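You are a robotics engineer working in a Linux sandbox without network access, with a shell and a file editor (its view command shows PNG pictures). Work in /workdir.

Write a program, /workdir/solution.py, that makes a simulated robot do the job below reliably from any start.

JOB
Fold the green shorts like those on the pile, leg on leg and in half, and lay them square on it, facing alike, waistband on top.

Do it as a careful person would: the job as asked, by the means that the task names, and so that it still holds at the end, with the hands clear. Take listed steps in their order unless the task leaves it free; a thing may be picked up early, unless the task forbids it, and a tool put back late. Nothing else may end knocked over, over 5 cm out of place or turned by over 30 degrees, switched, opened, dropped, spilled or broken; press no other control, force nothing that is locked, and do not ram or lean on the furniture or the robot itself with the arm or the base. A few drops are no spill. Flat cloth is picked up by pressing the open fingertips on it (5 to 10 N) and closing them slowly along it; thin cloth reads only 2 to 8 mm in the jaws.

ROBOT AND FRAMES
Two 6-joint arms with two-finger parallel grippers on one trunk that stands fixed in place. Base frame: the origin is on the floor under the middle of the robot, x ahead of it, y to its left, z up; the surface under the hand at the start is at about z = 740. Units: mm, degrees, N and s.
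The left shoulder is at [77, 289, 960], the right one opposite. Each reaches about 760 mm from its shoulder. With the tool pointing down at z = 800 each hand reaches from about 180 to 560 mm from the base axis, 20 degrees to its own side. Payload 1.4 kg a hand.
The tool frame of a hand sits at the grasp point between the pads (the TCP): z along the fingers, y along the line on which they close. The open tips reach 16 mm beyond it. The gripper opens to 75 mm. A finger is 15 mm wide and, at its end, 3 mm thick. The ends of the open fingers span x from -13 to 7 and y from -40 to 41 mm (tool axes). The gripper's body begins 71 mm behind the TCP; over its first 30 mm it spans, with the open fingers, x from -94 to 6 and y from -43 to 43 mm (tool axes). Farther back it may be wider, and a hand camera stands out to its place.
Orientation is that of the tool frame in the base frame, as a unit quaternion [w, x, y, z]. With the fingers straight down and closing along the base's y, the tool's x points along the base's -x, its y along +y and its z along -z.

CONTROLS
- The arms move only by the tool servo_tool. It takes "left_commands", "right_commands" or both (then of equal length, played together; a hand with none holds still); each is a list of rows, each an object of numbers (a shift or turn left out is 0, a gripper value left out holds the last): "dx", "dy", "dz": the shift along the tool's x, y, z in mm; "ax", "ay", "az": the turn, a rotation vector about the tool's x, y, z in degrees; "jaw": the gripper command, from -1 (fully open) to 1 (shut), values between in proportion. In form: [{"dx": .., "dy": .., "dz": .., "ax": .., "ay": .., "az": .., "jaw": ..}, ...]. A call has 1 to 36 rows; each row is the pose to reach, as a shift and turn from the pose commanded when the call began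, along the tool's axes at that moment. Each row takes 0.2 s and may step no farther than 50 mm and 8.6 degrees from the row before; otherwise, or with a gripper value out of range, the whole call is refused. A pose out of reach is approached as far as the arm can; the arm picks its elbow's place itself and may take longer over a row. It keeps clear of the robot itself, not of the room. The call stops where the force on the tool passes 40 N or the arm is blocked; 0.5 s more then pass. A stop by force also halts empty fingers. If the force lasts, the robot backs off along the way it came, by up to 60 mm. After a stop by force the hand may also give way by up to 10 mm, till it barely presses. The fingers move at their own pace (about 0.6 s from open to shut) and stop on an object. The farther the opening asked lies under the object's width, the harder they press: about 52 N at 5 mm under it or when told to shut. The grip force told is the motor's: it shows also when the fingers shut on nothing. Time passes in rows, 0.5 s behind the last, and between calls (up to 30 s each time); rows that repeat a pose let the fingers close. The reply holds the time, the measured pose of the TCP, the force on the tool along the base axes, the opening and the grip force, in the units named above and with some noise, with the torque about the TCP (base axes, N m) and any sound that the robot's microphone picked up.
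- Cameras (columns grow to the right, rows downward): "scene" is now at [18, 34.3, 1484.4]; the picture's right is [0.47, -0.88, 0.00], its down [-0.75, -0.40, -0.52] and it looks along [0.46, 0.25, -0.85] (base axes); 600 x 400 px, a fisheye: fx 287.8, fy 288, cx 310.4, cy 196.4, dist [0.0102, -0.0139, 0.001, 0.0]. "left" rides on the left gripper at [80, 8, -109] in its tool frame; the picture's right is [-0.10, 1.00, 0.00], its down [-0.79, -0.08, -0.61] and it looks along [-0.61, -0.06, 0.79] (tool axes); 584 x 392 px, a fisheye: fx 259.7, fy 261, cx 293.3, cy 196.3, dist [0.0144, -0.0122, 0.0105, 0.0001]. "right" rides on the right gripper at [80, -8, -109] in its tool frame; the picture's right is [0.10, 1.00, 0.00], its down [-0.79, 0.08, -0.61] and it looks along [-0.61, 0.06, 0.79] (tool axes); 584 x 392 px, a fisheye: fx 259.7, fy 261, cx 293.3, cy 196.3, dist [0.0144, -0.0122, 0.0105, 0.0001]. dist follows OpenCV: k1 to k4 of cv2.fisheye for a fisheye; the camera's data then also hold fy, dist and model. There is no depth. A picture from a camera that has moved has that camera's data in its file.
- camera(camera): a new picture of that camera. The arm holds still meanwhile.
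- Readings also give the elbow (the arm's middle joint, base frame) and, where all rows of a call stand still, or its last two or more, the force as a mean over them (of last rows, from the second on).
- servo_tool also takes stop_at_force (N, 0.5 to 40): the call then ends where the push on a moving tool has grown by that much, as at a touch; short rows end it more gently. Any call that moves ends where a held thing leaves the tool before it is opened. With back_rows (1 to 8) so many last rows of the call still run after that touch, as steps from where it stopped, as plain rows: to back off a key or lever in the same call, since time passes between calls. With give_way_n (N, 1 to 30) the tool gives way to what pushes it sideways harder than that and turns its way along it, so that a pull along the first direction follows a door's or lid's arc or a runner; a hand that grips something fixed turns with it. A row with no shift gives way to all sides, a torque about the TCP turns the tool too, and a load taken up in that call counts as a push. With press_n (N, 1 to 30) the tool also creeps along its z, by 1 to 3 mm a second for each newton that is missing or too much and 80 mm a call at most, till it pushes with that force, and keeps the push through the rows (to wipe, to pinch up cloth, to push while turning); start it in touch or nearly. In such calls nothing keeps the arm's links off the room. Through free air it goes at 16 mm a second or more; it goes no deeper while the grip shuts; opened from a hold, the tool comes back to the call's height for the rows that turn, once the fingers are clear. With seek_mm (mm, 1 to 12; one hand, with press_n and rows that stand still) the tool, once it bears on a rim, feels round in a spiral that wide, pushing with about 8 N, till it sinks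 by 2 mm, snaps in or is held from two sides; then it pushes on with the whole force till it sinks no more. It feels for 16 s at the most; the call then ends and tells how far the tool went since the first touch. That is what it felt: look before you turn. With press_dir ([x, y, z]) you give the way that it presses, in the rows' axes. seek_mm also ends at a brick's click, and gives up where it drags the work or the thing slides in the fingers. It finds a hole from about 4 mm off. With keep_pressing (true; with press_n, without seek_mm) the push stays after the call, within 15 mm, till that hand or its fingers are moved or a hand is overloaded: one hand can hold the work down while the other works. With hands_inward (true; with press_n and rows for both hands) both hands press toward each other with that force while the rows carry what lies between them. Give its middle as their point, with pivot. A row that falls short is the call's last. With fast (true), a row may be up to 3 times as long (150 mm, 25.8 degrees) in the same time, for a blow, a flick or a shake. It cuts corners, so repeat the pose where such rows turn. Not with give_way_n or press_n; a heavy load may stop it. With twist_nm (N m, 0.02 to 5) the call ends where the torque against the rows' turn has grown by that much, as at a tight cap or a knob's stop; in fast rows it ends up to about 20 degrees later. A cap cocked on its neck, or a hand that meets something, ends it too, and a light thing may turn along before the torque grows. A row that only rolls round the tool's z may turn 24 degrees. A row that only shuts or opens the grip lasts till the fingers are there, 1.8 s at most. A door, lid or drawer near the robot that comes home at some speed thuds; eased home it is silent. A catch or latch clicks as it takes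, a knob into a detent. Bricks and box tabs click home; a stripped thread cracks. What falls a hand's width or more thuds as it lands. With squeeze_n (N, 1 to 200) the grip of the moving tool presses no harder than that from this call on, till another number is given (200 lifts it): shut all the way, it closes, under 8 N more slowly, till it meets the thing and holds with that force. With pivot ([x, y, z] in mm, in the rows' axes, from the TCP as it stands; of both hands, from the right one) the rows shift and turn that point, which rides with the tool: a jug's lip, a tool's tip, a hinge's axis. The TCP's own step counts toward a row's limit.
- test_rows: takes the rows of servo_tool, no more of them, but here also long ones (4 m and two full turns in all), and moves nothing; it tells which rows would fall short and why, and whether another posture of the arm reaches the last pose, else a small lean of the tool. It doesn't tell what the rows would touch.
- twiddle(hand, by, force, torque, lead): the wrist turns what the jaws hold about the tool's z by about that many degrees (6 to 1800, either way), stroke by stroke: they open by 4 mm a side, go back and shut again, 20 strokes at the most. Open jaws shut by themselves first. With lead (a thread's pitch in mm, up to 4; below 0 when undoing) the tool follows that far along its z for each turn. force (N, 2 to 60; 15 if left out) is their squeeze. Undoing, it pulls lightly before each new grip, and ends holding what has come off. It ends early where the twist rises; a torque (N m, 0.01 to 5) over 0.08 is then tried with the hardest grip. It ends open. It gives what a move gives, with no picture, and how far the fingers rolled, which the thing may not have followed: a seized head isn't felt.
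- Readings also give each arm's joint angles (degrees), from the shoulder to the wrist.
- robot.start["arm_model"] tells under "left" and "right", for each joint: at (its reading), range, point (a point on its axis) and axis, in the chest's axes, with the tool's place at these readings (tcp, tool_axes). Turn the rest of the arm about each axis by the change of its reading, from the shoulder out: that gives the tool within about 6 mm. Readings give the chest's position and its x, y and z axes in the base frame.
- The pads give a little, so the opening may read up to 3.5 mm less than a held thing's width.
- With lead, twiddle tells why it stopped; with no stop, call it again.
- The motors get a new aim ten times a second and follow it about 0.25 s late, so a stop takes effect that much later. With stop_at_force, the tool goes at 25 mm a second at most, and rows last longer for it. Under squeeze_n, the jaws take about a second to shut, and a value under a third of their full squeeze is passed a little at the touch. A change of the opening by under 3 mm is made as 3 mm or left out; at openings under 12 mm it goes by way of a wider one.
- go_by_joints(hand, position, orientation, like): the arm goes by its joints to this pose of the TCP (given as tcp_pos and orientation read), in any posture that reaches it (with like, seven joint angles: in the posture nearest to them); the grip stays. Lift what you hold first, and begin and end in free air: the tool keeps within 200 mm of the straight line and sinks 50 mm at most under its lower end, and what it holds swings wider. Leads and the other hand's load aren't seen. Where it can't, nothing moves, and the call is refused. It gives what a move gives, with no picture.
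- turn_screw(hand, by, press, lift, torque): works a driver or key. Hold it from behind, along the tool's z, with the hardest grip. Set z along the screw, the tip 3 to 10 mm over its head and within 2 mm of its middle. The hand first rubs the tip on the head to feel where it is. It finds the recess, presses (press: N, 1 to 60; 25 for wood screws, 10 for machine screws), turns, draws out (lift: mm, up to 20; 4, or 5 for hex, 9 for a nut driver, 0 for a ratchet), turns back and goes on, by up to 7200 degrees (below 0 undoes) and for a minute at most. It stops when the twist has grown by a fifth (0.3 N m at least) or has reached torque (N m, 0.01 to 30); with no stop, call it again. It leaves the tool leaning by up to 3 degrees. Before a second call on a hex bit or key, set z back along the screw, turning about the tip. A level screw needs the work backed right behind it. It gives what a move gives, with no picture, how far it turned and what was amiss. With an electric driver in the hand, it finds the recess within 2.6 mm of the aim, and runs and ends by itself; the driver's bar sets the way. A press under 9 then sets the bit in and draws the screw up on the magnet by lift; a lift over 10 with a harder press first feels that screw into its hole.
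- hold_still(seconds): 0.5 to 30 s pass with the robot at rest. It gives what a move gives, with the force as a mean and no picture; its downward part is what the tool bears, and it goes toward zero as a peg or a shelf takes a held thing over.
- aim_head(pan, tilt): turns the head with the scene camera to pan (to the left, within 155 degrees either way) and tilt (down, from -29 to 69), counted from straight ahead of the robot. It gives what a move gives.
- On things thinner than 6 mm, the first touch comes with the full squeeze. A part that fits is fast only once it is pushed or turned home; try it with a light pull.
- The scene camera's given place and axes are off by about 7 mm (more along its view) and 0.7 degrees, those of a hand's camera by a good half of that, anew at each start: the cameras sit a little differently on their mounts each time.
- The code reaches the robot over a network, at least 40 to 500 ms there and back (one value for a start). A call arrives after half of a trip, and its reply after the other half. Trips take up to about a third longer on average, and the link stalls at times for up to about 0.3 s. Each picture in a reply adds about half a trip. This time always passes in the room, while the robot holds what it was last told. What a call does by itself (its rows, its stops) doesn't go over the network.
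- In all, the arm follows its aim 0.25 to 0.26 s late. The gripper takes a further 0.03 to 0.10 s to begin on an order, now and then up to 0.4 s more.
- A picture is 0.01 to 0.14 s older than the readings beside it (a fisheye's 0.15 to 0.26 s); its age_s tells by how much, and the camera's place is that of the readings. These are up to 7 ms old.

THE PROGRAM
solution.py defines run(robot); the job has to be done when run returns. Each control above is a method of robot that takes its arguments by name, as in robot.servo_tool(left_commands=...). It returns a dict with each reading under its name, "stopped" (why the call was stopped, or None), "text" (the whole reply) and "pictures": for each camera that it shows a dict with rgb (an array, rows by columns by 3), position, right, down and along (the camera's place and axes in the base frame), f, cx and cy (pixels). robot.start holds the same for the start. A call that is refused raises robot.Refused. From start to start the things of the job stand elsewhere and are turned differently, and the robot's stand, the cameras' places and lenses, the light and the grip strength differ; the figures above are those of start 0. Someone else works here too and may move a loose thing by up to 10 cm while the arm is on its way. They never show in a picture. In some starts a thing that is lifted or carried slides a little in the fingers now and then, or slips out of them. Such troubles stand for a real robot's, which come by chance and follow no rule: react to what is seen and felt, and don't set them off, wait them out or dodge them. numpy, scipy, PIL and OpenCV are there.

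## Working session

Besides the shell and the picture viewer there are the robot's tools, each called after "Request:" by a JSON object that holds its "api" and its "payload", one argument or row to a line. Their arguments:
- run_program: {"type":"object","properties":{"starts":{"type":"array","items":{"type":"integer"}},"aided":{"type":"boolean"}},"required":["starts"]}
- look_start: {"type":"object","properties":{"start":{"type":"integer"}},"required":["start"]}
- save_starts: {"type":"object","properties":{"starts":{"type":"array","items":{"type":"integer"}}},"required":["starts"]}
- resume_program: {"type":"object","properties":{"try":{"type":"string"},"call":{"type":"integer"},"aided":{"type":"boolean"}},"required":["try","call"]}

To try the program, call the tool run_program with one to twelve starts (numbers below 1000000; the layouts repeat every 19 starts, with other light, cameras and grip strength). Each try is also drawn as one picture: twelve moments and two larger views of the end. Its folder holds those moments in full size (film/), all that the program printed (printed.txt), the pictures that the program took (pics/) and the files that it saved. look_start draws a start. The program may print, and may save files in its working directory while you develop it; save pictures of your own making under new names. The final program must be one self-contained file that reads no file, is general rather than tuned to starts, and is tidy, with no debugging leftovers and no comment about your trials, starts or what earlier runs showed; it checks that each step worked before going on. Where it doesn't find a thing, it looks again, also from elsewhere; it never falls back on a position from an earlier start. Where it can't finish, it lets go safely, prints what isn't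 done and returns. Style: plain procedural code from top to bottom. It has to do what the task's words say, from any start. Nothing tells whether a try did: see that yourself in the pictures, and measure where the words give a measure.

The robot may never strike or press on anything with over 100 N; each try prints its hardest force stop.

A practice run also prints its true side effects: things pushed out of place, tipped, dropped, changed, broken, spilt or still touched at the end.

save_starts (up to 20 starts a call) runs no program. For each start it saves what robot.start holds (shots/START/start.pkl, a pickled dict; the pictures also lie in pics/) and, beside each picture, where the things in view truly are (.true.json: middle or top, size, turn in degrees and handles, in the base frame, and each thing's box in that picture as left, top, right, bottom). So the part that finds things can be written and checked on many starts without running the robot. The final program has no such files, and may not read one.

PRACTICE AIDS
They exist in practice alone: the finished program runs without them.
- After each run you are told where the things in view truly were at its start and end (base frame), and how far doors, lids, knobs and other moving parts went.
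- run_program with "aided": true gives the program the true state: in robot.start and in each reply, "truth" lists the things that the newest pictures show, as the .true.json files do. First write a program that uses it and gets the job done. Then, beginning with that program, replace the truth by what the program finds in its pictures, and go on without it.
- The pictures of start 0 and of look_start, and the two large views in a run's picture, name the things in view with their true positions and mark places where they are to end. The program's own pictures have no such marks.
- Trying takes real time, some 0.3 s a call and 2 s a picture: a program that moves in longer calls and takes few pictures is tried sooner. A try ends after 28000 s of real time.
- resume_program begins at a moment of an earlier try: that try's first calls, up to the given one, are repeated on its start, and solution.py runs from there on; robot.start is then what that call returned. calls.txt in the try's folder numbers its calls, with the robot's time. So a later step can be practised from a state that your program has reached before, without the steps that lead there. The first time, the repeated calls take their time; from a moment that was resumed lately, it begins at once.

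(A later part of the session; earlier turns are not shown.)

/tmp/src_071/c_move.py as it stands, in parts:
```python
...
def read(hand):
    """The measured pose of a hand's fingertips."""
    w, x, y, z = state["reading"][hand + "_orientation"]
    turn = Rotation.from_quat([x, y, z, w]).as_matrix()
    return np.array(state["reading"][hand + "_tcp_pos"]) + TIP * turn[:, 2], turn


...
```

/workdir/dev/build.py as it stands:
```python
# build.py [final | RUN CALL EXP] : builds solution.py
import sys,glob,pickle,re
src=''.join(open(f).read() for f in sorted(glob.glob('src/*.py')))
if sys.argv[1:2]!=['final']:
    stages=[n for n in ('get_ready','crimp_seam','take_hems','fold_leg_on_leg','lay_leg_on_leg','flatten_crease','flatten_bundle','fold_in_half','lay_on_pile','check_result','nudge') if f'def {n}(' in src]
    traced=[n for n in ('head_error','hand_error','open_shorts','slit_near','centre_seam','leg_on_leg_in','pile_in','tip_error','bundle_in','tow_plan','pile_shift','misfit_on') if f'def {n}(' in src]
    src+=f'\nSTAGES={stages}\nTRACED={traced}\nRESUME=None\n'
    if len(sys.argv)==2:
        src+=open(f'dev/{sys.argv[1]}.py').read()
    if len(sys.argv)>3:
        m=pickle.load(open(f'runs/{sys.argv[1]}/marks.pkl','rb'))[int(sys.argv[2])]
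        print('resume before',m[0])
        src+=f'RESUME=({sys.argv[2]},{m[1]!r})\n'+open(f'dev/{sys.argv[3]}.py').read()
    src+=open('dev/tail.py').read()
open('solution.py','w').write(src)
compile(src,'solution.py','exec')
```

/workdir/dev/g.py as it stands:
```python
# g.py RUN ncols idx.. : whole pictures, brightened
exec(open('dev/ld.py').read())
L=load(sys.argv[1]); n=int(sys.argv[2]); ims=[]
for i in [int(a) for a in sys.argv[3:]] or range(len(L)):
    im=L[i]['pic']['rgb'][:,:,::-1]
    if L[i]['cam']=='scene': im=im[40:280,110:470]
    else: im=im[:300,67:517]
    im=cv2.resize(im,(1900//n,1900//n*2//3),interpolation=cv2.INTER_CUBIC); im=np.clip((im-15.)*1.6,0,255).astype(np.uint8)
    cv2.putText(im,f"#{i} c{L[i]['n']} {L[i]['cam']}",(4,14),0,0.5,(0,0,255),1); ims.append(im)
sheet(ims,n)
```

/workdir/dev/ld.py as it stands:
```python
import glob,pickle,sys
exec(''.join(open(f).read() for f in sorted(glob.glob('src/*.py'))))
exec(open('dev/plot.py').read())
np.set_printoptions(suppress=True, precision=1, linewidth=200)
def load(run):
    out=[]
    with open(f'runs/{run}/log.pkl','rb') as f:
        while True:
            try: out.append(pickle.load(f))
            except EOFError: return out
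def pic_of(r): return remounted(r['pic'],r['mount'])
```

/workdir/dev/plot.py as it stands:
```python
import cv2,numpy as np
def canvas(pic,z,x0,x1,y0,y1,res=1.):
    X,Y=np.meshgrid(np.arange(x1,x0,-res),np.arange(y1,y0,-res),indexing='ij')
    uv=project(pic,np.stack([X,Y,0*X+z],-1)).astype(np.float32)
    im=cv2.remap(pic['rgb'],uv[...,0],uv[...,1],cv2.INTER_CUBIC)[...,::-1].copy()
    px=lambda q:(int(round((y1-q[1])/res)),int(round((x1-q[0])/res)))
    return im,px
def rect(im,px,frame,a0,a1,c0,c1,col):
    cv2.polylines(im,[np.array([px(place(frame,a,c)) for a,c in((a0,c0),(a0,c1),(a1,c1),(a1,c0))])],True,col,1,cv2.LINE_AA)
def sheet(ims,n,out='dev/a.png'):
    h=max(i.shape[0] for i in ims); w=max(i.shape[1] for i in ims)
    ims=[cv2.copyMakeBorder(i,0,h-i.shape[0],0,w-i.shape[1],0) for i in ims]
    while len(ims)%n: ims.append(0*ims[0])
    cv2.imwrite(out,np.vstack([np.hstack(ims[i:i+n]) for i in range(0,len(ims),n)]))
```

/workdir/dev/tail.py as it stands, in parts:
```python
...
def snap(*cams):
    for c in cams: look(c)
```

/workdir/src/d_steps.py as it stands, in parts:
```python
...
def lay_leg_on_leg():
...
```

```bash
cd /workdir && cut -c1-200 runs/072_start13/log.txt | head -75; python3 dev/g.py 072_start13 5 $(seq 1 20)
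```

```text
===== get_ready after call 0
   2 servo t=6.7 [9s] L [ 90 592 997] [75  1  0] F=[-1 -1  0] M=-0.02 w=75.0 g=0 | R [  88 -588  995] [-75  -1   0] F=[ 1  1 -1] M=0.04 w=75.0 g=0  
   3 look#0 scene
        TRUTH green shorts {'centre': [456, 137, 743], 'top_z': 759, 'own_corners': [[204, 443, 746], [233, -190, 746], [706, -50, 747], [688, 342, 751]], 'neck': [698, 148, 742]}
        TRUTH folded beige shorts {'centre': [364, -491, 764], 'yaw': -112}
        TRUTH folded blue shorts {'centre': [370, -477, 748], 'yaw': -115}
      head_error [4.8, 3.3, 14.1, 0.1, 0.1, -0.2]
===== fold_leg_on_leg after call 3
   4 look#1 scene
      open_shorts {'frame': [[697.4, 147.2, 746.0], 1.8], 'length': 482.7, 'width': 630.0, 'gap': 58.6, 'hem': [267.1, 128.1, 740.0], 'waist': [642.4, 145.5, 740.0]}
===== crimp_seam after call 4
   5 servo t=13.7 [10s] R [458 139 822] [ 2 33  1] F=[-3 -5  0] M=-0.06 w=75.0 g=0  
   6 look#2 right
      hand_error [3.1, 1.3, 0.9, -0.0, 0.1, 0.1]
   7 servo t=15.0 [2s] R [458 140 782] [ 1 33  1] F=[0 0 2] M=-0.00 w=60.0 g=0  
   8 servo t=16.8 [21s] R [449 134 749] [ 3 30 -2] F=[-5 -6 14] M=-0.06 w=60.0 g=0  
   9 look#3 right
        TRUTH green shorts {'centre': [456, 137, 742], 'top_z': 758, 'own_corners': [[204, 443, 746], [233, -189, 746], [706, -50, 746], [688, 343, 750]], 'neck': [698, 148, 742]}
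  10 servo t=18.3 [19s] R [451 133 756] [ 3 31 -2] F=[ 0  0 -1] M=-0.05 w=60.0 g=0  
  11 servo t=19.4 [8s] R [457 152 784] [ 1 33  2] F=[0 0 1] M=0.01 w=60.0 g=0  
  12 servo t=21.2 [18s] R [448 143 750] [ 3 31 -1] F=[-2 -4 13] M=0.13 w=60.0 g=0  
  13 look#4 right
        TRUTH green shorts {'centre': [457, 139, 742], 'top_z': 757, 'own_corners': [[204, 442, 745], [234, -184, 744], [706, -50, 745], [689, 344, 750]], 'neck': [698, 149, 742]}
  14 servo t=24.0 [33s] R [451 146 749] [ 3 32 -1] F=[-3 -3 12] M=0.02 w=19.2 g=3  
  15 servo t=25.7 [20s] R [452 149 750] [ 3 32 -1] F=[-1  0 12] M=0.05 w=3.4 g=31  
  16 servo t=27.0 [16s] R [456 148 753] [ 2 33  0] F=[-3 -5  2] M=0.05 w=3.0 g=60  
  17 look#5 right
        TRUTH green shorts {'centre': [460, 144, 743], 'top_z': 761, 'own_corners': [[208, 425, 744], [239, -154, 750], [696, -47, 746], [684, 344, 750]], 'neck': [703, 150, 742]}
  18 servo t=28.2 [13s] R [456 146 754] [ 2 33  1] F=[3 5 2] M=0.05 w=3.0 g=60  
  19 servo t=29.2 [9s] R [456 146 756] [ 2 33  0] F=[ 0 -3  0] M=0.03 w=24.1 g=0  
  20 servo t=30.5 [7s] R [458 146 815] [ 1 33  1] F=[0 1 0] M=0.04 w=24.1 g=0  TEXT right hand out of reach, approached as far as the arm can: row 3 (row 3: the arm can't take that pose from this post
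  21 look#6 right
        TRUTH green shorts {'centre': [460, 143, 743], 'top_z': 762, 'own_corners': [[208, 424, 744], [237, -154, 748], [698, -47, 746], [685, 344, 750]], 'neck': [703, 150, 742]}
===== take_hems after call 21
  22 servo t=32.5 [3s] R [268 126 806] [ 2 -8 -1] F=[ 2  2 -1] M=-0.03 w=74.9 g=0  
  23 look#7 right
      slit_near [17.5, 10.3, 10.8]
  24 servo t=33.8 [2s] R [263 126 773] [ 2 -8  0] F=[1 0 0] M=0.05 w=74.9 g=0  
  25 servo t=35.2 [10s] R [264 124 745] [ 2 -7 -1] F=[ 1  0 10] M=-0.21 w=74.9 g=0  
  26 servo t=36.0 [9s] R [265 124 745] [ 2 -8  0] F=[ 2  4 10] M=0.43 w=74.9 g=0  
  27 servo t=36.9 [8s] R [263 125 744] [ 2 -8  0] F=[-2 -3  8] M=0.02 w=74.9 g=0  
  28 look#8 right
        TRUTH green shorts {'centre': [460, 143, 743], 'top_z': 762, 'own_corners': [[207, 424, 744], [236, -154, 748], [698, -47, 746], [685, 344, 750]], 'neck': [703, 150, 742]}
      slit_near [21.8, 14.9, 10.9]
  29 servo t=38.2 [9s] R [259 120 765] [  1 -10  -2] F=[-1 -2  0] M=-0.04 w=74.9 g=0  
  30 servo t=39.0 [3s] R [277 149 789] [ 2 -7  2] F=[ 0 -1  2] M=-0.02 w=74.9 g=0  TEXT right hand out of reach, approached as far as the arm can: row 1 (row 1: joint 4 at its end (1 is at the shoulde
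  31 servo t=40.7 [8s] R [279 139 745] [ 2 -7 -1] F=[-1 -1  6] M=-0.18 w=74.9 g=0  TEXT right hand out of reach, approached as far as the arm can: row 5 (row 5: the arm can't take that pose from this 
  32 servo t=42.1 [14s] R [281 139 743] [ 2 -9  0] F=[-2  1 19] M=0.68 w=74.7 g=0  
  33 servo t=42.9 [7s] R [281 139 743] [ 1 -9  0] F=[-2 -1 16] M=0.46 w=74.9 g=0  
  34 servo t=43.8 [6s] R [281 139 743] [ 1 -9  0] F=[-2  0 15] M=0.46 w=74.9 g=0  TEXT right hand out of reach, approached as far as the arm can: row 1 (row 1: the arm can't take that pose from this p
  35 servo t=44.6 [6s] R [281 139 744] [ 2 -9  0] F=[-2  1 18] M=0.42 w=74.9 g=0  TEXT right hand out of reach, approached as far as the arm can: row 1 (row 1: the arm can't take that pose from this p
  36 look#9 right
        TRUTH green shorts {'centre': [460, 143, 743], 'top_z': 762, 'own_corners': [[207, 423, 744], [235, -153, 749], [698, -47, 746], [685, 344, 750]], 'neck': [703, 150, 742]}
      slit_near [4.1, -1.2, 9.4]
  37 servo t=45.9 [7s] R [280 137 743] [ 1 -9  0] F=[-2 -1 18] M=0.23 w=68.0 g=2  
  38 servo t=46.7 [5s] R [280 137 743] [ 1 -9  0] F=[ 0  0 18] M=0.33 w=67.8 g=1  TEXT right hand out of reach, approached as far as the arm can: row 1 (row 1: the arm can't take that pose from this p
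  39 servo t=48.1 [9s] R [281 138 743] [ 1 -9  0] F=[-2  0 14] M=0.28 w=74.9 g=0  TEXT right hand out of reach, approached as far as the arm can: row 1 (row 1: the arm can't take that pose from this p
  40 servo t=49.0 [6s] R [281 138 743] [ 1 -8  0] F=[-1 -1 16] M=0.17 w=74.9 g=0  TEXT right hand out of reach, approached as far as the arm can: row 1 (row 1: the arm can't take that pose from this p
  41 look#10 right
        TRUTH green shorts {'centre': [460, 143, 743], 'top_z': 762, 'own_corners': [[203, 418, 744], [231, -149, 748], [698, -47, 746], [685, 344, 750]], 'neck': [703, 150, 742]}
      slit_near [4.4, 0.6, 9.4]
  42 servo t=50.2 [7s] R [281 138 743] [ 1 -9  0] F=[-1  1 17] M=0.19 w=68.0 g=1  
  43 servo t=51.1 [5s] R [281 138 743] [ 1 -9  0] F=[-2  1 17] M=0.21 w=68.0 g=1  TEXT right hand out of reach, approached as far as the arm can: row 1 (row 1: the arm can't take that pose from this p
  44 servo t=52.4 [9s] R [281 138 743] [ 1 -8  0] F=[-1 -1 14] M=0.12 w=74.9 g=0  TEXT right hand out of reach, approached as far as the arm can: row 1 (row 1: the arm can't take that pose from this p
  45 servo t=53.3 [6s] R [280 136 741] [ 1 -9 -1] F=[-2  0 16] M=0.27 w=74.9 g=0  TEXT right hand out of reach, approached as far as the arm can: row 1 (row 1: the arm can't take that pose from this p
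  46 look#11 right
        TRUTH green shorts {'centre': [460, 143, 743], 'top_z': 762, 'own_corners': [[203, 418, 744], [230, -149, 748], [698, -47, 746], [685, 344, 750]], 'neck': [703, 150, 742]}
      slit_near [-1.0, 2.2, 9.3]
  47 servo t=54.5 [6s] R [282 138 743] [ 1 -8 -1] F=[-2 -1 16] M=-0.02 w=68.0 g=1  
  48 servo t=55.4 [5s] R [281 138 743] [ 1 -8 -1] F=[-1 -1 16] M=-0.02 w=68.0 g=2  TEXT right hand out of reach, approached as far as the arm can: row 1 (row 1: the arm can't take that pose from this 
  49 servo t=56.7 [7s] R [282 139 743] [ 1 -8  0] F=[-1  1 16] M=0.29 w=74.7 g=0  TEXT right hand out of reach, approached as far as the arm can: row 1 (row 1: the arm can't take that pose from this p
  50 servo t=57.6 [5s] R [282 139 743] [ 1 -8  0] F=[-2  2 18] M=0.42 w=74.9 g=0  TEXT right hand out of reach, approached as far as the arm can: row 1 (row 1: the arm can't take that pose from this p
  51 servo t=58.4 [5s] R [282 139 743] [ 1 -7 -1] F=[-2 -1 15] M=-0.01 w=74.9 g=0  TEXT right hand out of reach, approached as far as the arm can: row 1 (row 1: the arm can't take that pose from this 
  52 look#12 right
        TRUTH green shorts {'centre': [460, 143, 743], 'top_z': 762, 'own_corners': [[203, 418, 743], [230, -149, 748], [698, -47, 746], [685, 344, 750]], 'neck': [703, 150, 742]}
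```

View /workdir/dev/a.png

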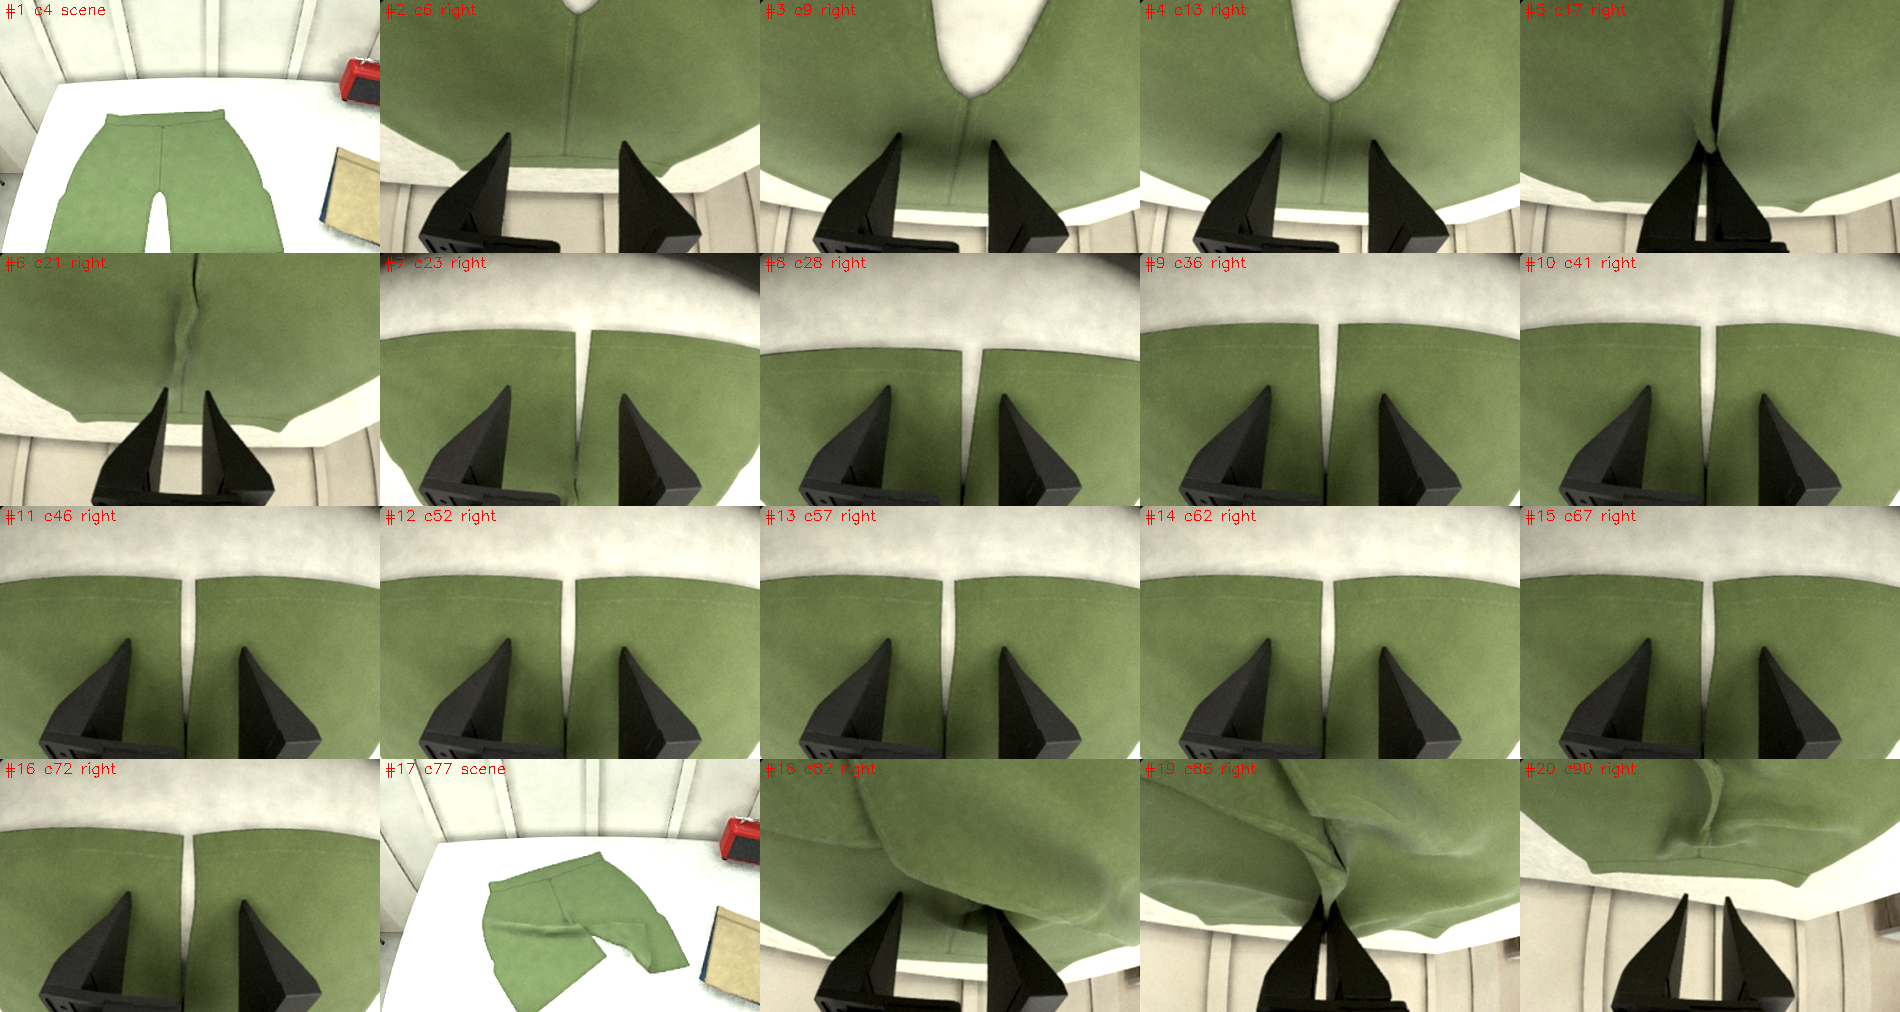

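```bash
cd /workdir && cut -c1-200 runs/072_start2/log.txt | head -85; python3 dev/g.py 072_start2 4 
```

```text
===== get_ready after call 0
   2 servo t=6.0 [8s] L [  89  593 1000] [75  1  0] F=[ 0 -1  0] M=-0.01 w=75.0 g=0 | R [  93 -591  995] [-75  -1   0] F=[1 0 0] M=0.02 w=75.0 g=0  
   3 look#0 scene
        TRUTH green shorts {'centre': [458, 16, 743], 'top_z': 758, 'own_corners': [[170, 288, 746], [277, -337, 746], [729, -139, 747], [663, 248, 751]], 'neck': [697, 56, 742]}
        TRUTH folded beige shorts {'centre': [407, -653, 764], 'yaw': -92}
        TRUTH folded blue shorts {'centre': [399, -652, 748], 'yaw': -95}
      head_error [-0.7, -0.1, 3.3, 0.2, -0.1, 0.6]
===== fold_leg_on_leg after call 3
   4 look#1 scene
      open_shorts {'frame': [[697.0, 54.2, 746.0], 8.5], 'length': 482.5, 'width': 629.1, 'gap': 58.3, 'hem': [272.1, -15.0, 740.0], 'waist': [642.6, 46.1, 740.0]}
===== crimp_seam after call 4
   5 servo t=12.5 [9s] R [459  20 813] [9 8 1] F=[-3 -3 -1] M=-0.07 w=75.0 g=0  
   6 look#2 right
      hand_error [0.2, 1.0, 3.6, -0.0, 0.0, -0.0]
   7 servo t=14.1 [2s] R [455  21 767] [8 7 0] F=[2 2 0] M=0.02 w=60.0 g=0  
   8 servo t=15.8 [15s] R [451  18 744] [8 6 0] F=[-2 -2 10] M=-0.19 w=60.0 g=0  
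   9 servo t=16.9 [13s] R [452  18 744] [8 6 1] F=[ 4  3 11] M=0.15 w=60.0 g=0  
  10 look#3 right
        TRUTH green shorts {'centre': [458, 16, 742], 'top_z': 758, 'own_corners': [[170, 289, 745], [277, -337, 745], [730, -140, 746], [663, 248, 750]], 'neck': [696, 56, 742]}
  11 servo t=21.2 [56s] R [451  18 744] [9 6 1] F=[ 2  1 10] M=0.07 w=19.6 g=4  
  12 servo t=22.7 [22s] R [451  18 744] [9 6 1] F=[ 0  2 10] M=0.04 w=8.9 g=38  
  13 servo t=24.1 [18s] R [453  20 748] [9 6 2] F=[4 3 3] M=0.02 w=4.6 g=16  
  14 look#4 right
        TRUTH green shorts {'centre': [457, 16, 743], 'top_z': 762, 'own_corners': [[179, 273, 745], [281, -311, 751], [717, -137, 748], [650, 240, 750]], 'neck': [694, 56, 742]}
  15 servo t=25.7 [14s] R [454  19 750] [9 6 2] F=[1 0 1] M=0.02 w=4.3 g=14  
  16 servo t=31.5 [47s] R [454  19 749] [9 7 2] F=[ 0 -1  0] M=-0.01 w=24.3 g=0  
  17 servo t=32.8 [10s] R [458  22 821] [8 7 2] F=[-4 -3 -1] M=-0.06 w=24.3 g=0  
  18 look#5 right
        TRUTH green shorts {'centre': [457, 17, 743], 'top_z': 763, 'own_corners': [[178, 272, 744], [279, -310, 749], [717, -136, 746], [651, 240, 750]], 'neck': [694, 56, 742]}
===== take_hems after call 18
  19 servo t=35.0 [3s] R [273 -19 810] [ 9 -5 -1] F=[ 1  1 -1] M=-0.01 w=75.0 g=0  
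  20 look#6 right
      slit_near [12.1, 12.5, 18.7]
  21 servo t=36.5 [2s] R [273 -13 776] [ 8 -4  0] F=[0 1 0] M=0.00 w=75.0 g=0  
  22 servo t=38.0 [8s] R [273 -15 744] [ 9 -4  0] F=[-1 -2  9] M=-0.24 w=74.9 g=0  
  23 servo t=38.9 [9s] R [273 -15 744] [ 8 -5  2] F=[ 1  1 10] M=-0.09 w=74.9 g=0  
  24 look#7 right
      slit_near [10.5, 9.8, 18.4]
  25 servo t=40.7 [13s] R [273 -14 743] [ 8 -5  2] F=[0 1 9] M=-0.02 w=59.3 g=1  
  26 servo t=41.9 [9s] R [267 -21 770] [ 8 -7  1] F=[ 0  0 -1] M=-0.05 w=59.1 g=0  
  27 servo t=43.2 [3s] R [278   0 772] [ 9 -5  3] F=[ 0 -1  0] M=0.00 w=75.0 g=0  
  28 servo t=44.8 [5s] R [283  -4 744] [ 8 -4  2] F=[-1 -2  9] M=-0.17 w=75.0 g=0  
  29 servo t=45.7 [6s] R [283  -3 744] [ 8 -5  2] F=[ 3  3 10] M=0.20 w=75.0 g=0  
  30 servo t=46.7 [5s] R [284  -4 744] [ 8 -5  2] F=[ 1  1 10] M=0.17 w=75.0 g=0  
  31 look#8 right
        TRUTH green shorts {'centre': [455, 16, 743], 'top_z': 764, 'own_corners': [[165, 258, 744], [266, -302, 748], [718, -136, 746], [652, 240, 750]], 'neck': [694, 56, 742]}
      slit_near [-1.2, 0.8, 2.3]
  32 servo t=50.3 [22s] R [284  -5 744] [ 8 -5  2] F=[ 1  0 10] M=0.05 w=19.4 g=3  
  33 servo t=51.7 [10s] R [283  -4 744] [ 8 -5  2] F=[ 1  1 11] M=0.11 w=4.0 g=55  
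  34 servo t=52.7 [7s] R [282  -3 746] [ 9 -5  3] F=[ 0 -1  4] M=0.00 w=3.9 g=56  
  35 look#9 right
        TRUTH green shorts {'centre': [447, 13, 744], 'top_z': 776, 'own_corners': [[146, 211, 745], [234, -253, 755], [712, -141, 748], [638, 244, 750]], 'neck': [693, 56, 742]}
  36 servo t=55.2 [15s] R [259  -8 779] [ 8 -7 36] F=[ 1  2 -1] M=0.12 w=3.9 g=56  
  37 look#10 right
        TRUTH green shorts {'centre': [421, 9, 747], 'top_z': 797, 'own_corners': [[123, 200, 743], [205, -250, 755], [682, -144, 747], [613, 232, 750]], 'neck': [669, 52, 742]}
  38 servo t=61.3 [33s] L [621  40 807] [ 8 36 -1] F=[-5  3  0] M=0.07 w=75.0 g=0  
  39 look#11 left
      hand_error [2.0, -1.6, 6.4, 0.0, 0.1, -0.1]
  40 look#12 left
      centre_seam -2.0
  41 servo t=63.4 [8s] L [623  33 775] [ 9 38 -1] F=[ 2 -2  0] M=-0.02 w=50.0 g=0  
  42 servo t=65.6 [14s] L [615  34 747] [ 8 36  1] F=[-3  2 13] M=0.21 w=49.8 g=0  
  43 servo t=66.7 [6s] L [617  36 747] [ 8 36  0] F=[-1 -1 14] M=0.11 w=49.9 g=0  
  44 servo t=68.9 [16s] L [619  33 747] [ 7 37 -1] F=[-1  0 14] M=-0.04 w=19.2 g=2  
  45 servo t=70.3 [35s] L [619  33 746] [ 7 37  0] F=[-4  2 12] M=-0.03 w=7.3 g=43  
  46 servo t=71.7 [43s] L [621  34 751] [ 8 38 -1] F=[-1 -1  3] M=-0.05 w=7.2 g=42  
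===== lay_leg_on_leg after call 46
  47 servo t=74.5 [61s] L [616  24 966] [ 11  33 -33] F=[-1  0 -1] M=0.05 w=6.9 g=41 | R [ 276  -57 1024] [12 -4 27] F=[ 0  1 -3] M=0.01 w=3.9 g=56  
  48 servo t=79.9 [75s] L [620 299 768] [ 10  29 -30] F=[-3 -2  0] M=-0.01 w=6.9 g=41 | R [270 241 773] [10 -2 25] F=[-1 -1  1] M=0.02 w=3.9 g=56  
  49 servo t=81.1 [20s] L [621 299 769] [ 10  30 -30] F=[-2 -1  0] M=0.03 w=35.9 g=0 | R [270 243 773] [10 -2 25] F=[ 0 -1  0] M=0.02 w=35.9 g=0  
  50 servo t=83.4 [29s] L [615 338 836] [  9  29 -10] F=[ 0  0 -1] M=0.02 w=35.9 g=0 | R [261 261 840] [ 9  8 24] F=[-1 -4  0] M=-0.10 w=35.9 g=0  
  51 servo t=90.6 [12s] L [ 92 594 997] [75  0  0] F=[-1  1  0] M=0.04 w=74.9 g=0 | R [  93 -595  996] [-75   0   1] F=[ 1 -2  1] M=-0.01 w=74.9 g=0  
===== flatten_crease after call 51
  52 look#13 scene
        TRUTH green shorts {'centre': [445, 177, 747], 'top_z': 778, 'own_corners': [[200, 31, 742], [257, 9, 752], [690, 123, 756], [674, 147, 749]], 'neck': [668, 318, 757]}
      leg_on_leg_in {'frame': [[666.5, 320.9, 0.0], 3.5], 'length': 479.6, 'width': 284.4}
  53 servo t=96.6 [10s] L [415 280 837] [-86  17  -1] F=[-2  0  0] M=0.03 w=74.9 g=0  
  54 look#14 left
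Not done: end of experiment
```

View /workdir/dev/a.png

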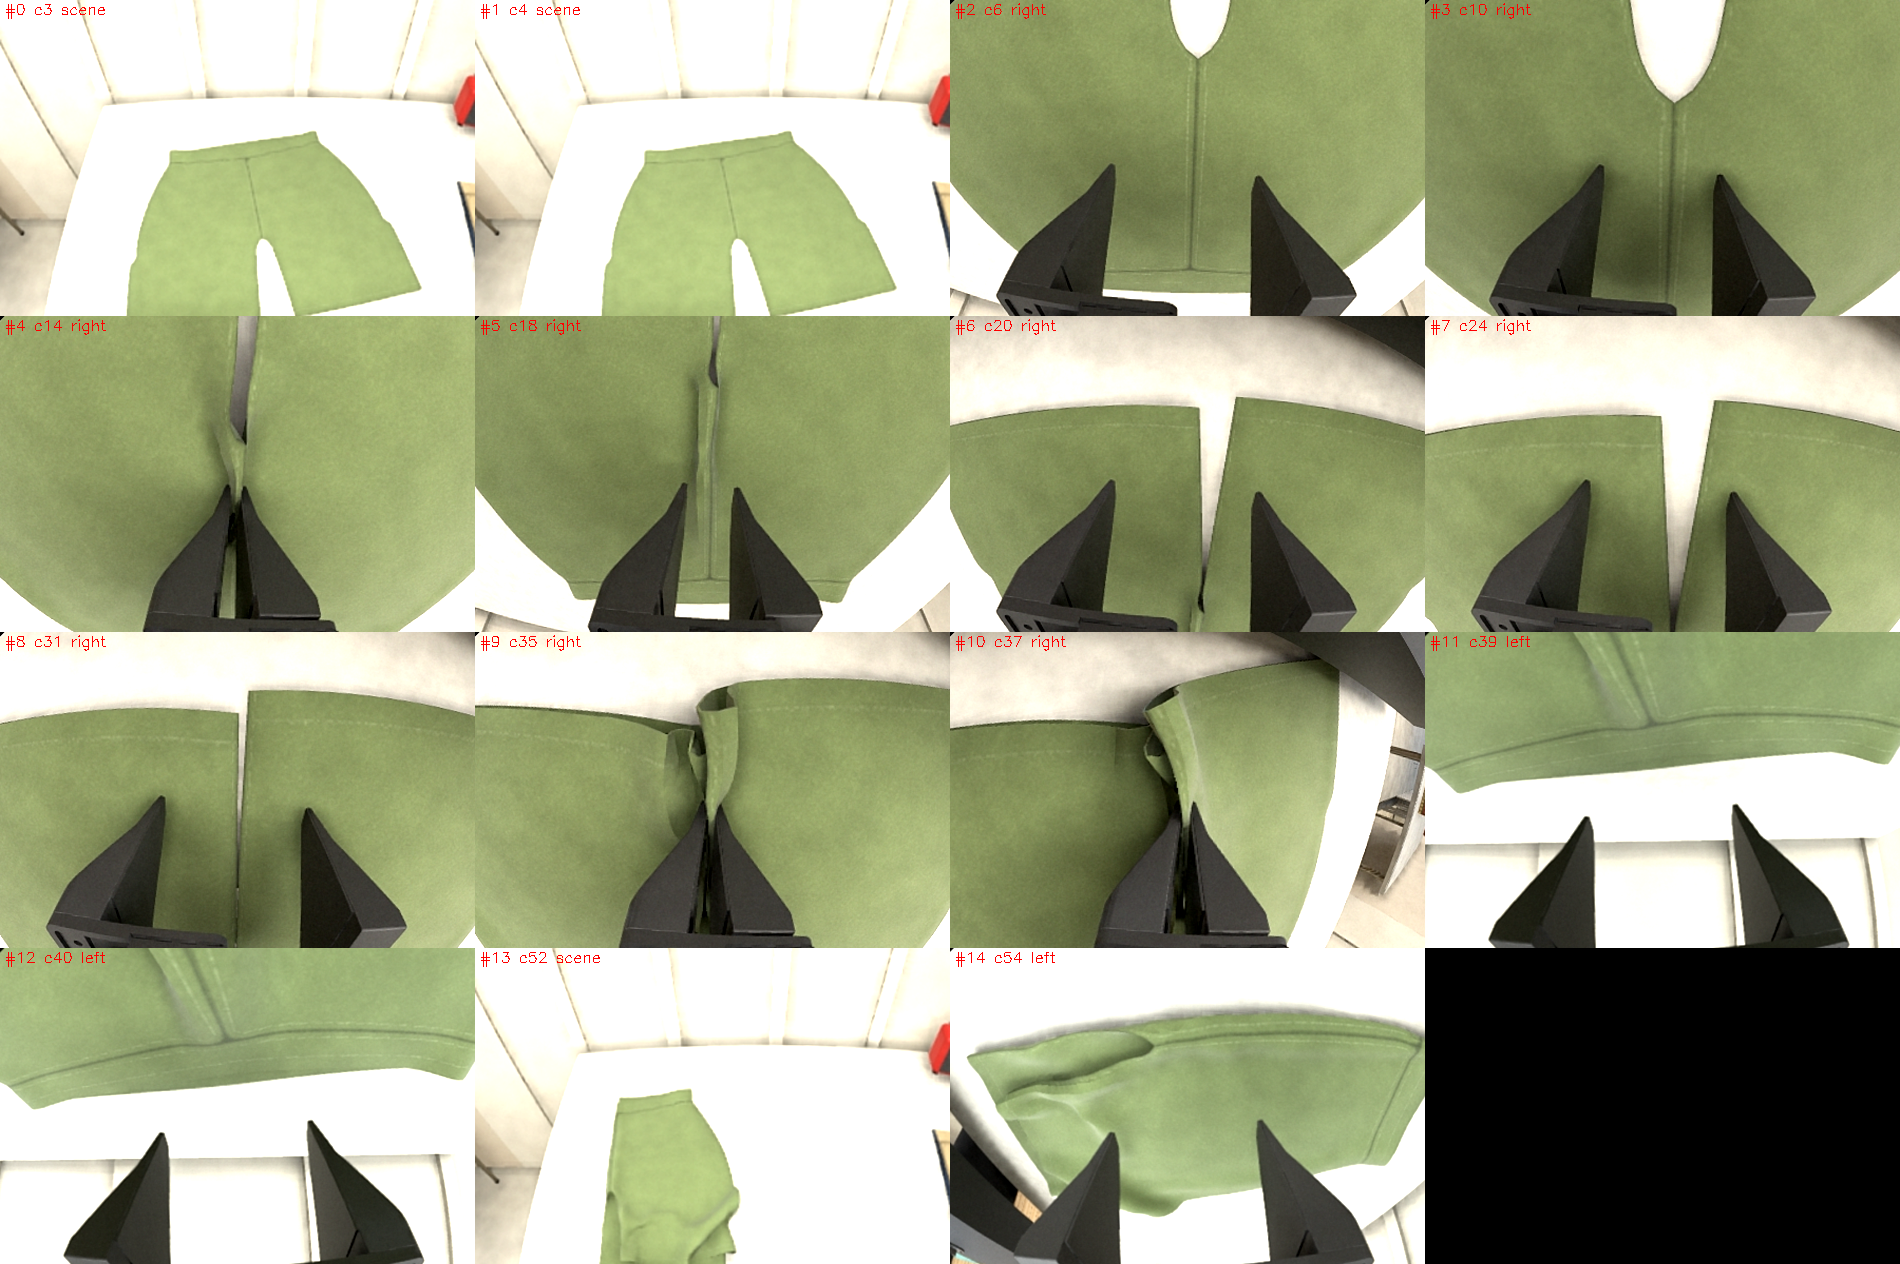

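```bash
cd /workdir && cat > dev/x9.py <<'E'
def resumed(*a):
    global move
    _move = move
    def stepwise(ways, step=30., **k):
        if len(ways) == 2 and len(ways["left"]) >= 3:
            for i in range(len(ways["left"])):
                _move({h: [w[i]] for h, w in ways.items()}, step, **k)
                snap("scene", "right")
            return True
        return _move(ways, step, **k)
    move = stepwise
    snap("scene", "right")
    lay_leg_on_leg()
    snap("scene")
E
python3 dev/build.py 072_start2 46 x9
```

```text
resume before lay_leg_on_leg
```

Request:
{"api": "resume_program", "payload": {
  "try": "072_start2",
  "call": 46,
  "aided": true
}}

```text
start 2: the program ran to its end; ended at 123 s after 68 calls; force stops 0; side effects: none; picture: runs/073_start2/film.png
truly, at the start (base frame, mm): green shorts middle [458.0, 16.0, 743.0], its own corners (two of the hem, then the upper outer ends) [[170.0, 288.0, 746.0], [277.0, -337.0, 746.0], [729.0, -139.0, 747.0], [663.0, 248.0, 751.0]], the middle of its top edge [697.0, 56.0, 742.0], 100% lying open
truly, at the end (base frame, mm): green shorts middle [447.0, 173.0, 747.0], its own corners (two of the hem, then the upper outer ends) [[203.0, 34.0, 744.0], [262.0, 8.0, 742.0], [693.0, 124.0, 757.0], [677.0, 146.0, 749.0]], the middle of its top edge [667.0, 318.0, 757.0], 52% lying open; folded beige shorts middle [407.0, -653.0, 764.0], turned -92.0 degrees; folded blue shorts middle [399.0, -652.0, 748.0], turned -95.0 degrees
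truly, parts that move: radio volume knob turns from 0 (shut) to 270 (open) degrees: 0 at the start, 0 to 0 on the way, 0 at the end
```

```bash
cd /workdir && grep -E "servo|TRUTH green" runs/073_start2/log.txt | cut -c1-200; python3 - <<'E'
exec(open('dev/ld.py').read())
L=load('073_start2'); ims=[]
S=[r for r in L if r['cam']=='scene']; R=[r for r in L if r['cam']=='right']
br=lambda im:np.clip((im-15.)*1.2,0,255).astype(np.uint8)
for s,r in zip(S,R):
    a=br(cv2.resize(s['pic']['rgb'][90:290,170:420,::-1],(312,250),interpolation=cv2.INTER_CUBIC))
    b=br(cv2.resize(r['pic']['rgb'][:,50:540,::-1],(312,250),interpolation=cv2.INTER_AREA))
    ims.append(np.hstack([a,b]))
sheet(ims,3)
E
```

```text
        TRUTH green shorts {'centre': [426, 5, 747], 'top_z': 797, 'own_corners': [[134, 203, 744], [205, -249, 756], [683, -138, 746], [628, 209, 750]], 'neck': [661, 40, 775]}
        TRUTH green shorts {'centre': [426, 5, 747], 'top_z': 797, 'own_corners': [[134, 203, 744], [205, -249, 756], [683, -138, 746], [628, 208, 750]], 'neck': [661, 40, 775]}
  49 servo t=74.2 [18s] L [609  35 783] [  6  29 -11] F=[-3  1 -1] M=-0.01 w=7.2 g=42 | R [261 -12 818] [ 7 -8 36] F=[ 0  0 -2] M=0.13 w=4.0 g=56  
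        TRUTH green shorts {'centre': [418, 2, 756], 'top_z': 836, 'own_corners': [[126, 181, 744], [196, -233, 756], [673, -128, 746], [619, 198, 751]], 'neck': [653, 40, 800]}
  52 servo t=76.2 [12s] L [617  27 876] [  8  28 -28] F=[ 1 -1 -3] M=-0.01 w=6.9 g=41 | R [268 -22 921] [ 8 -9 34] F=[ 0  1 -2] M=0.05 w=3.9 g=56  
        TRUTH green shorts {'centre': [419, -9, 807], 'top_z': 940, 'own_corners': [[134, 67, 743], [172, -135, 752], [656, -83, 743], [625, 114, 747]], 'neck': [662, 31, 883]}
        TRUTH green shorts {'centre': [419, -9, 807], 'top_z': 940, 'own_corners': [[134, 67, 743], [173, -134, 753], [656, -83, 743], [625, 114, 747]], 'neck': [662, 31, 883]}
  55 servo t=78.7 [13s] L [616  23 961] [ 11  33 -33] F=[-3  1 -2] M=0.02 w=6.9 g=42 | R [ 277  -58 1022] [12 -4 27] F=[ 0  0 -2] M=-0.00 w=3.9 g=56  
        TRUTH green shorts {'centre': [423, -28, 891], 'top_z': 1043, 'own_corners': [[198, -84, 770], [238, -44, 769], [633, -3, 779], [614, 48, 783]], 'neck': [660, 37, 966]}
        TRUTH green shorts {'centre': [423, -27, 891], 'top_z': 1043, 'own_corners': [[195, -67, 770], [234, -29, 771], [635, -10, 780], [617, 42, 782]], 'neck': [660, 36, 966]}
  58 servo t=81.2 [10s] L [614  22 957] [ 11  32 -34] F=[ 2 -1  0] M=-0.00 w=6.9 g=41 | R [ 280  -59 1016] [12  1 15] F=[ 0 -3 -4] M=-0.08 w=3.9 g=56  
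        TRUTH green shorts {'centre': [425, -29, 886], 'top_z': 1041, 'own_corners': [[209, -59, 759], [248, -25, 764], [633, -11, 776], [619, 35, 778]], 'neck': [658, 33, 962]}
        TRUTH green shorts {'centre': [426, -33, 886], 'top_z': 1041, 'own_corners': [[208, -70, 759], [247, -36, 763], [635, -17, 777], [621, 29, 777]], 'neck': [658, 33, 962]}
  61 servo t=83.2 [8s] L [609  51 904] [ 11  27 -33] F=[ 3 -1  0] M=-0.00 w=6.9 g=41 | R [ 280  -32 1000] [12 -2 14] F=[-2 -2 -4] M=-0.02 w=3.9 g=56  
        TRUTH green shorts {'centre': [417, -9, 856], 'top_z': 1022, 'own_corners': [[202, -28, 744], [242, -2, 747], [618, -17, 741], [606, 28, 741]], 'neck': [653, 62, 904]}
        TRUTH green shorts {'centre': [418, -9, 856], 'top_z': 1022, 'own_corners': [[203, -40, 743], [244, -10, 746], [618, -17, 741], [606, 28, 741]], 'neck': [653, 62, 904]}
  64 servo t=85.7 [10s] L [610 145 877] [ 11  27 -34] F=[2 1 0] M=-0.03 w=6.9 g=41 | R [281  57 972] [12 -2 15] F=[-3 -3 -4] M=-0.07 w=3.9 g=56  
        TRUTH green shorts {'centre': [422, 66, 832], 'top_z': 993, 'own_corners': [[187, 60, 741], [230, 17, 742], [636, 36, 742], [623, 70, 742]], 'neck': [655, 153, 880]}
        TRUTH green shorts {'centre': [422, 65, 832], 'top_z': 993, 'own_corners': [[187, 60, 742], [230, 17, 742], [636, 36, 742], [623, 70, 742]], 'neck': [655, 153, 880]}
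  67 servo t=88.6 [12s] L [618 221 839] [ 11  29 -34] F=[-1  0  0] M=0.01 w=6.9 g=40 | R [280 152 868] [11 -7 16] F=[-2 -2  0] M=-0.04 w=3.9 g=56  
        TRUTH green shorts {'centre': [440, 131, 778], 'top_z': 885, 'own_corners': [[187, 55, 743], [239, 15, 742], [676, 78, 745], [662, 108, 744]], 'neck': [664, 228, 852]}
        TRUTH green shorts {'centre': [440, 131, 778], 'top_z': 885, 'own_corners': [[187, 55, 743], [239, 15, 742], [676, 78, 745], [662, 108, 744]], 'neck': [664, 228, 851]}
  70 servo t=91.6 [15s] L [621 298 766] [ 10  29 -31] F=[-5 -2  1] M=-0.01 w=6.9 g=41 | R [267 239 771] [10 -3 24] F=[-2 -3  1] M=0.03 w=3.9 g=56  
        TRUTH green shorts {'centre': [448, 171, 750], 'top_z': 789, 'own_corners': [[203, 34, 744], [262, 8, 742], [693, 125, 757], [677, 147, 749]], 'neck': [667, 304, 780]}
        TRUTH green shorts {'centre': [448, 171, 750], 'top_z': 788, 'own_corners': [[203, 34, 744], [262, 8, 742], [693, 125, 757], [677, 147, 749]], 'neck': [667, 304, 780]}
  73 servo t=93.5 [7s] L [623 298 768] [ 10  30 -30] F=[-2 -1  0] M=-0.02 w=35.9 g=0 | R [268 241 770] [10 -2 24] F=[-1 -2  0] M=0.04 w=35.9 g=0  
  74 servo t=95.6 [9s] L [615 340 837] [  9  29 -10] F=[-3 -1 -1] M=0.07 w=35.9 g=0 | R [264 263 842] [ 9  9 25] F=[0 0 0] M=-0.06 w=35.9 g=0  
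  75 servo t=97.0 [1s] L [566 434 862] [18 26 -9] F=[ 4  2 -1] M=-0.01 w=74.9 g=0 | R [360 191 853] [ 2  9 23] F=[1 1 0] M=0.02 w=74.9 g=0  
        TRUTH green shorts {'centre': [447, 173, 747], 'top_z': 781, 'own_corners': [[203, 34, 744], [262, 8, 742], [693, 124, 757], [677, 146, 749]], 'neck': [667, 318, 757]}
  78 servo t=99.2 [2s] L [493 516 885] [27 21 -7] F=[ 0 -1  0] M=0.03 w=74.9 g=0 | R [442 100 860] [-4 10 20] F=[-2 -1 -2] M=-0.02 w=74.9 g=0  
  81 servo t=101.3 [1s] L [413 578 910] [37 18 -5] F=[ 2  1 -1] M=0.01 w=74.9 g=0 | R [498   0 875] [-10  10  18] F=[1 0 0] M=-0.00 w=74.9 g=0  
  84 servo t=103.6 [1s] L [328 613 929] [46 13 -4] F=[2 2 1] M=0.02 w=74.9 g=0 | R [ 530 -101  886] [-17  10  16] F=[5 2 1] M=0.03 w=74.9 g=0  
  87 servo t=105.8 [2s] L [242 623 954] [55  9 -2] F=[2 2 1] M=-0.07 w=74.9 g=0 | R [ 535 -210  900] [-23   9  14] F=[3 0 0] M=0.00 w=74.9 g=0  
  90 servo t=107.9 [1s] L [162 618 975] [65  5 -2] F=[1 2 1] M=0.01 w=74.9 g=0 | R [ 519 -305  913] [-29   9  12] F=[ 5 -1  0] M=0.06 w=74.9 g=0  
  93 servo t=109.9 [1s] L [ 94 594 995] [75  0  0] F=[1 0 0] M=0.00 w=74.9 g=0 | R [ 486 -397  927] [-36   8  10] F=[ 4 -1  1] M=-0.05 w=74.9 g=0  
  96 servo t=111.8 [1s] L [ 94 594 995] [75  0  0] F=[1 0 0] M=0.04 w=74.9 g=0 | R [ 439 -469  935] [-42   7   8] F=[ 2 -2  1] M=-0.02 w=74.9 g=0  
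  99 servo t=113.8 [1s] L [ 94 594 995] [75  0  0] F=[1 1 1] M=0.02 w=74.9 g=0 | R [ 375 -530  944] [-49   6   7] F=[ 3 -2  0] M=-0.05 w=74.9 g=0  
 102 servo t=115.7 [1s] L [ 94 594 995] [75  0  0] F=[0 0 0] M=0.02 w=74.9 g=0 | R [ 308 -574  959] [-55   5   5] F=[ 2 -2  0] M=-0.06 w=74.9 g=0  
 105 servo t=117.7 [1s] L [ 94 594 995] [75  0  0] F=[ 0  1 -1] M=0.05 w=74.9 g=0 | R [ 233 -599  974] [-62   3   3] F=[ 2 -1  1] M=-0.00 w=74.9 g=0  
 108 servo t=119.7 [1s] L [ 94 594 995] [75  0  0] F=[1 1 0] M=-0.01 w=74.9 g=0 | R [ 159 -605  985] [-68   2   2] F=[ 1 -4  1] M=-0.05 w=74.9 g=0  
 111 servo t=121.7 [1s] L [ 94 594 995] [75  0  0] F=[0 1 0] M=0.02 w=74.9 g=0 | R [  94 -596  999] [-75   0   0] F=[ 0 -1  1] M=0.01 w=74.9 g=0  
```

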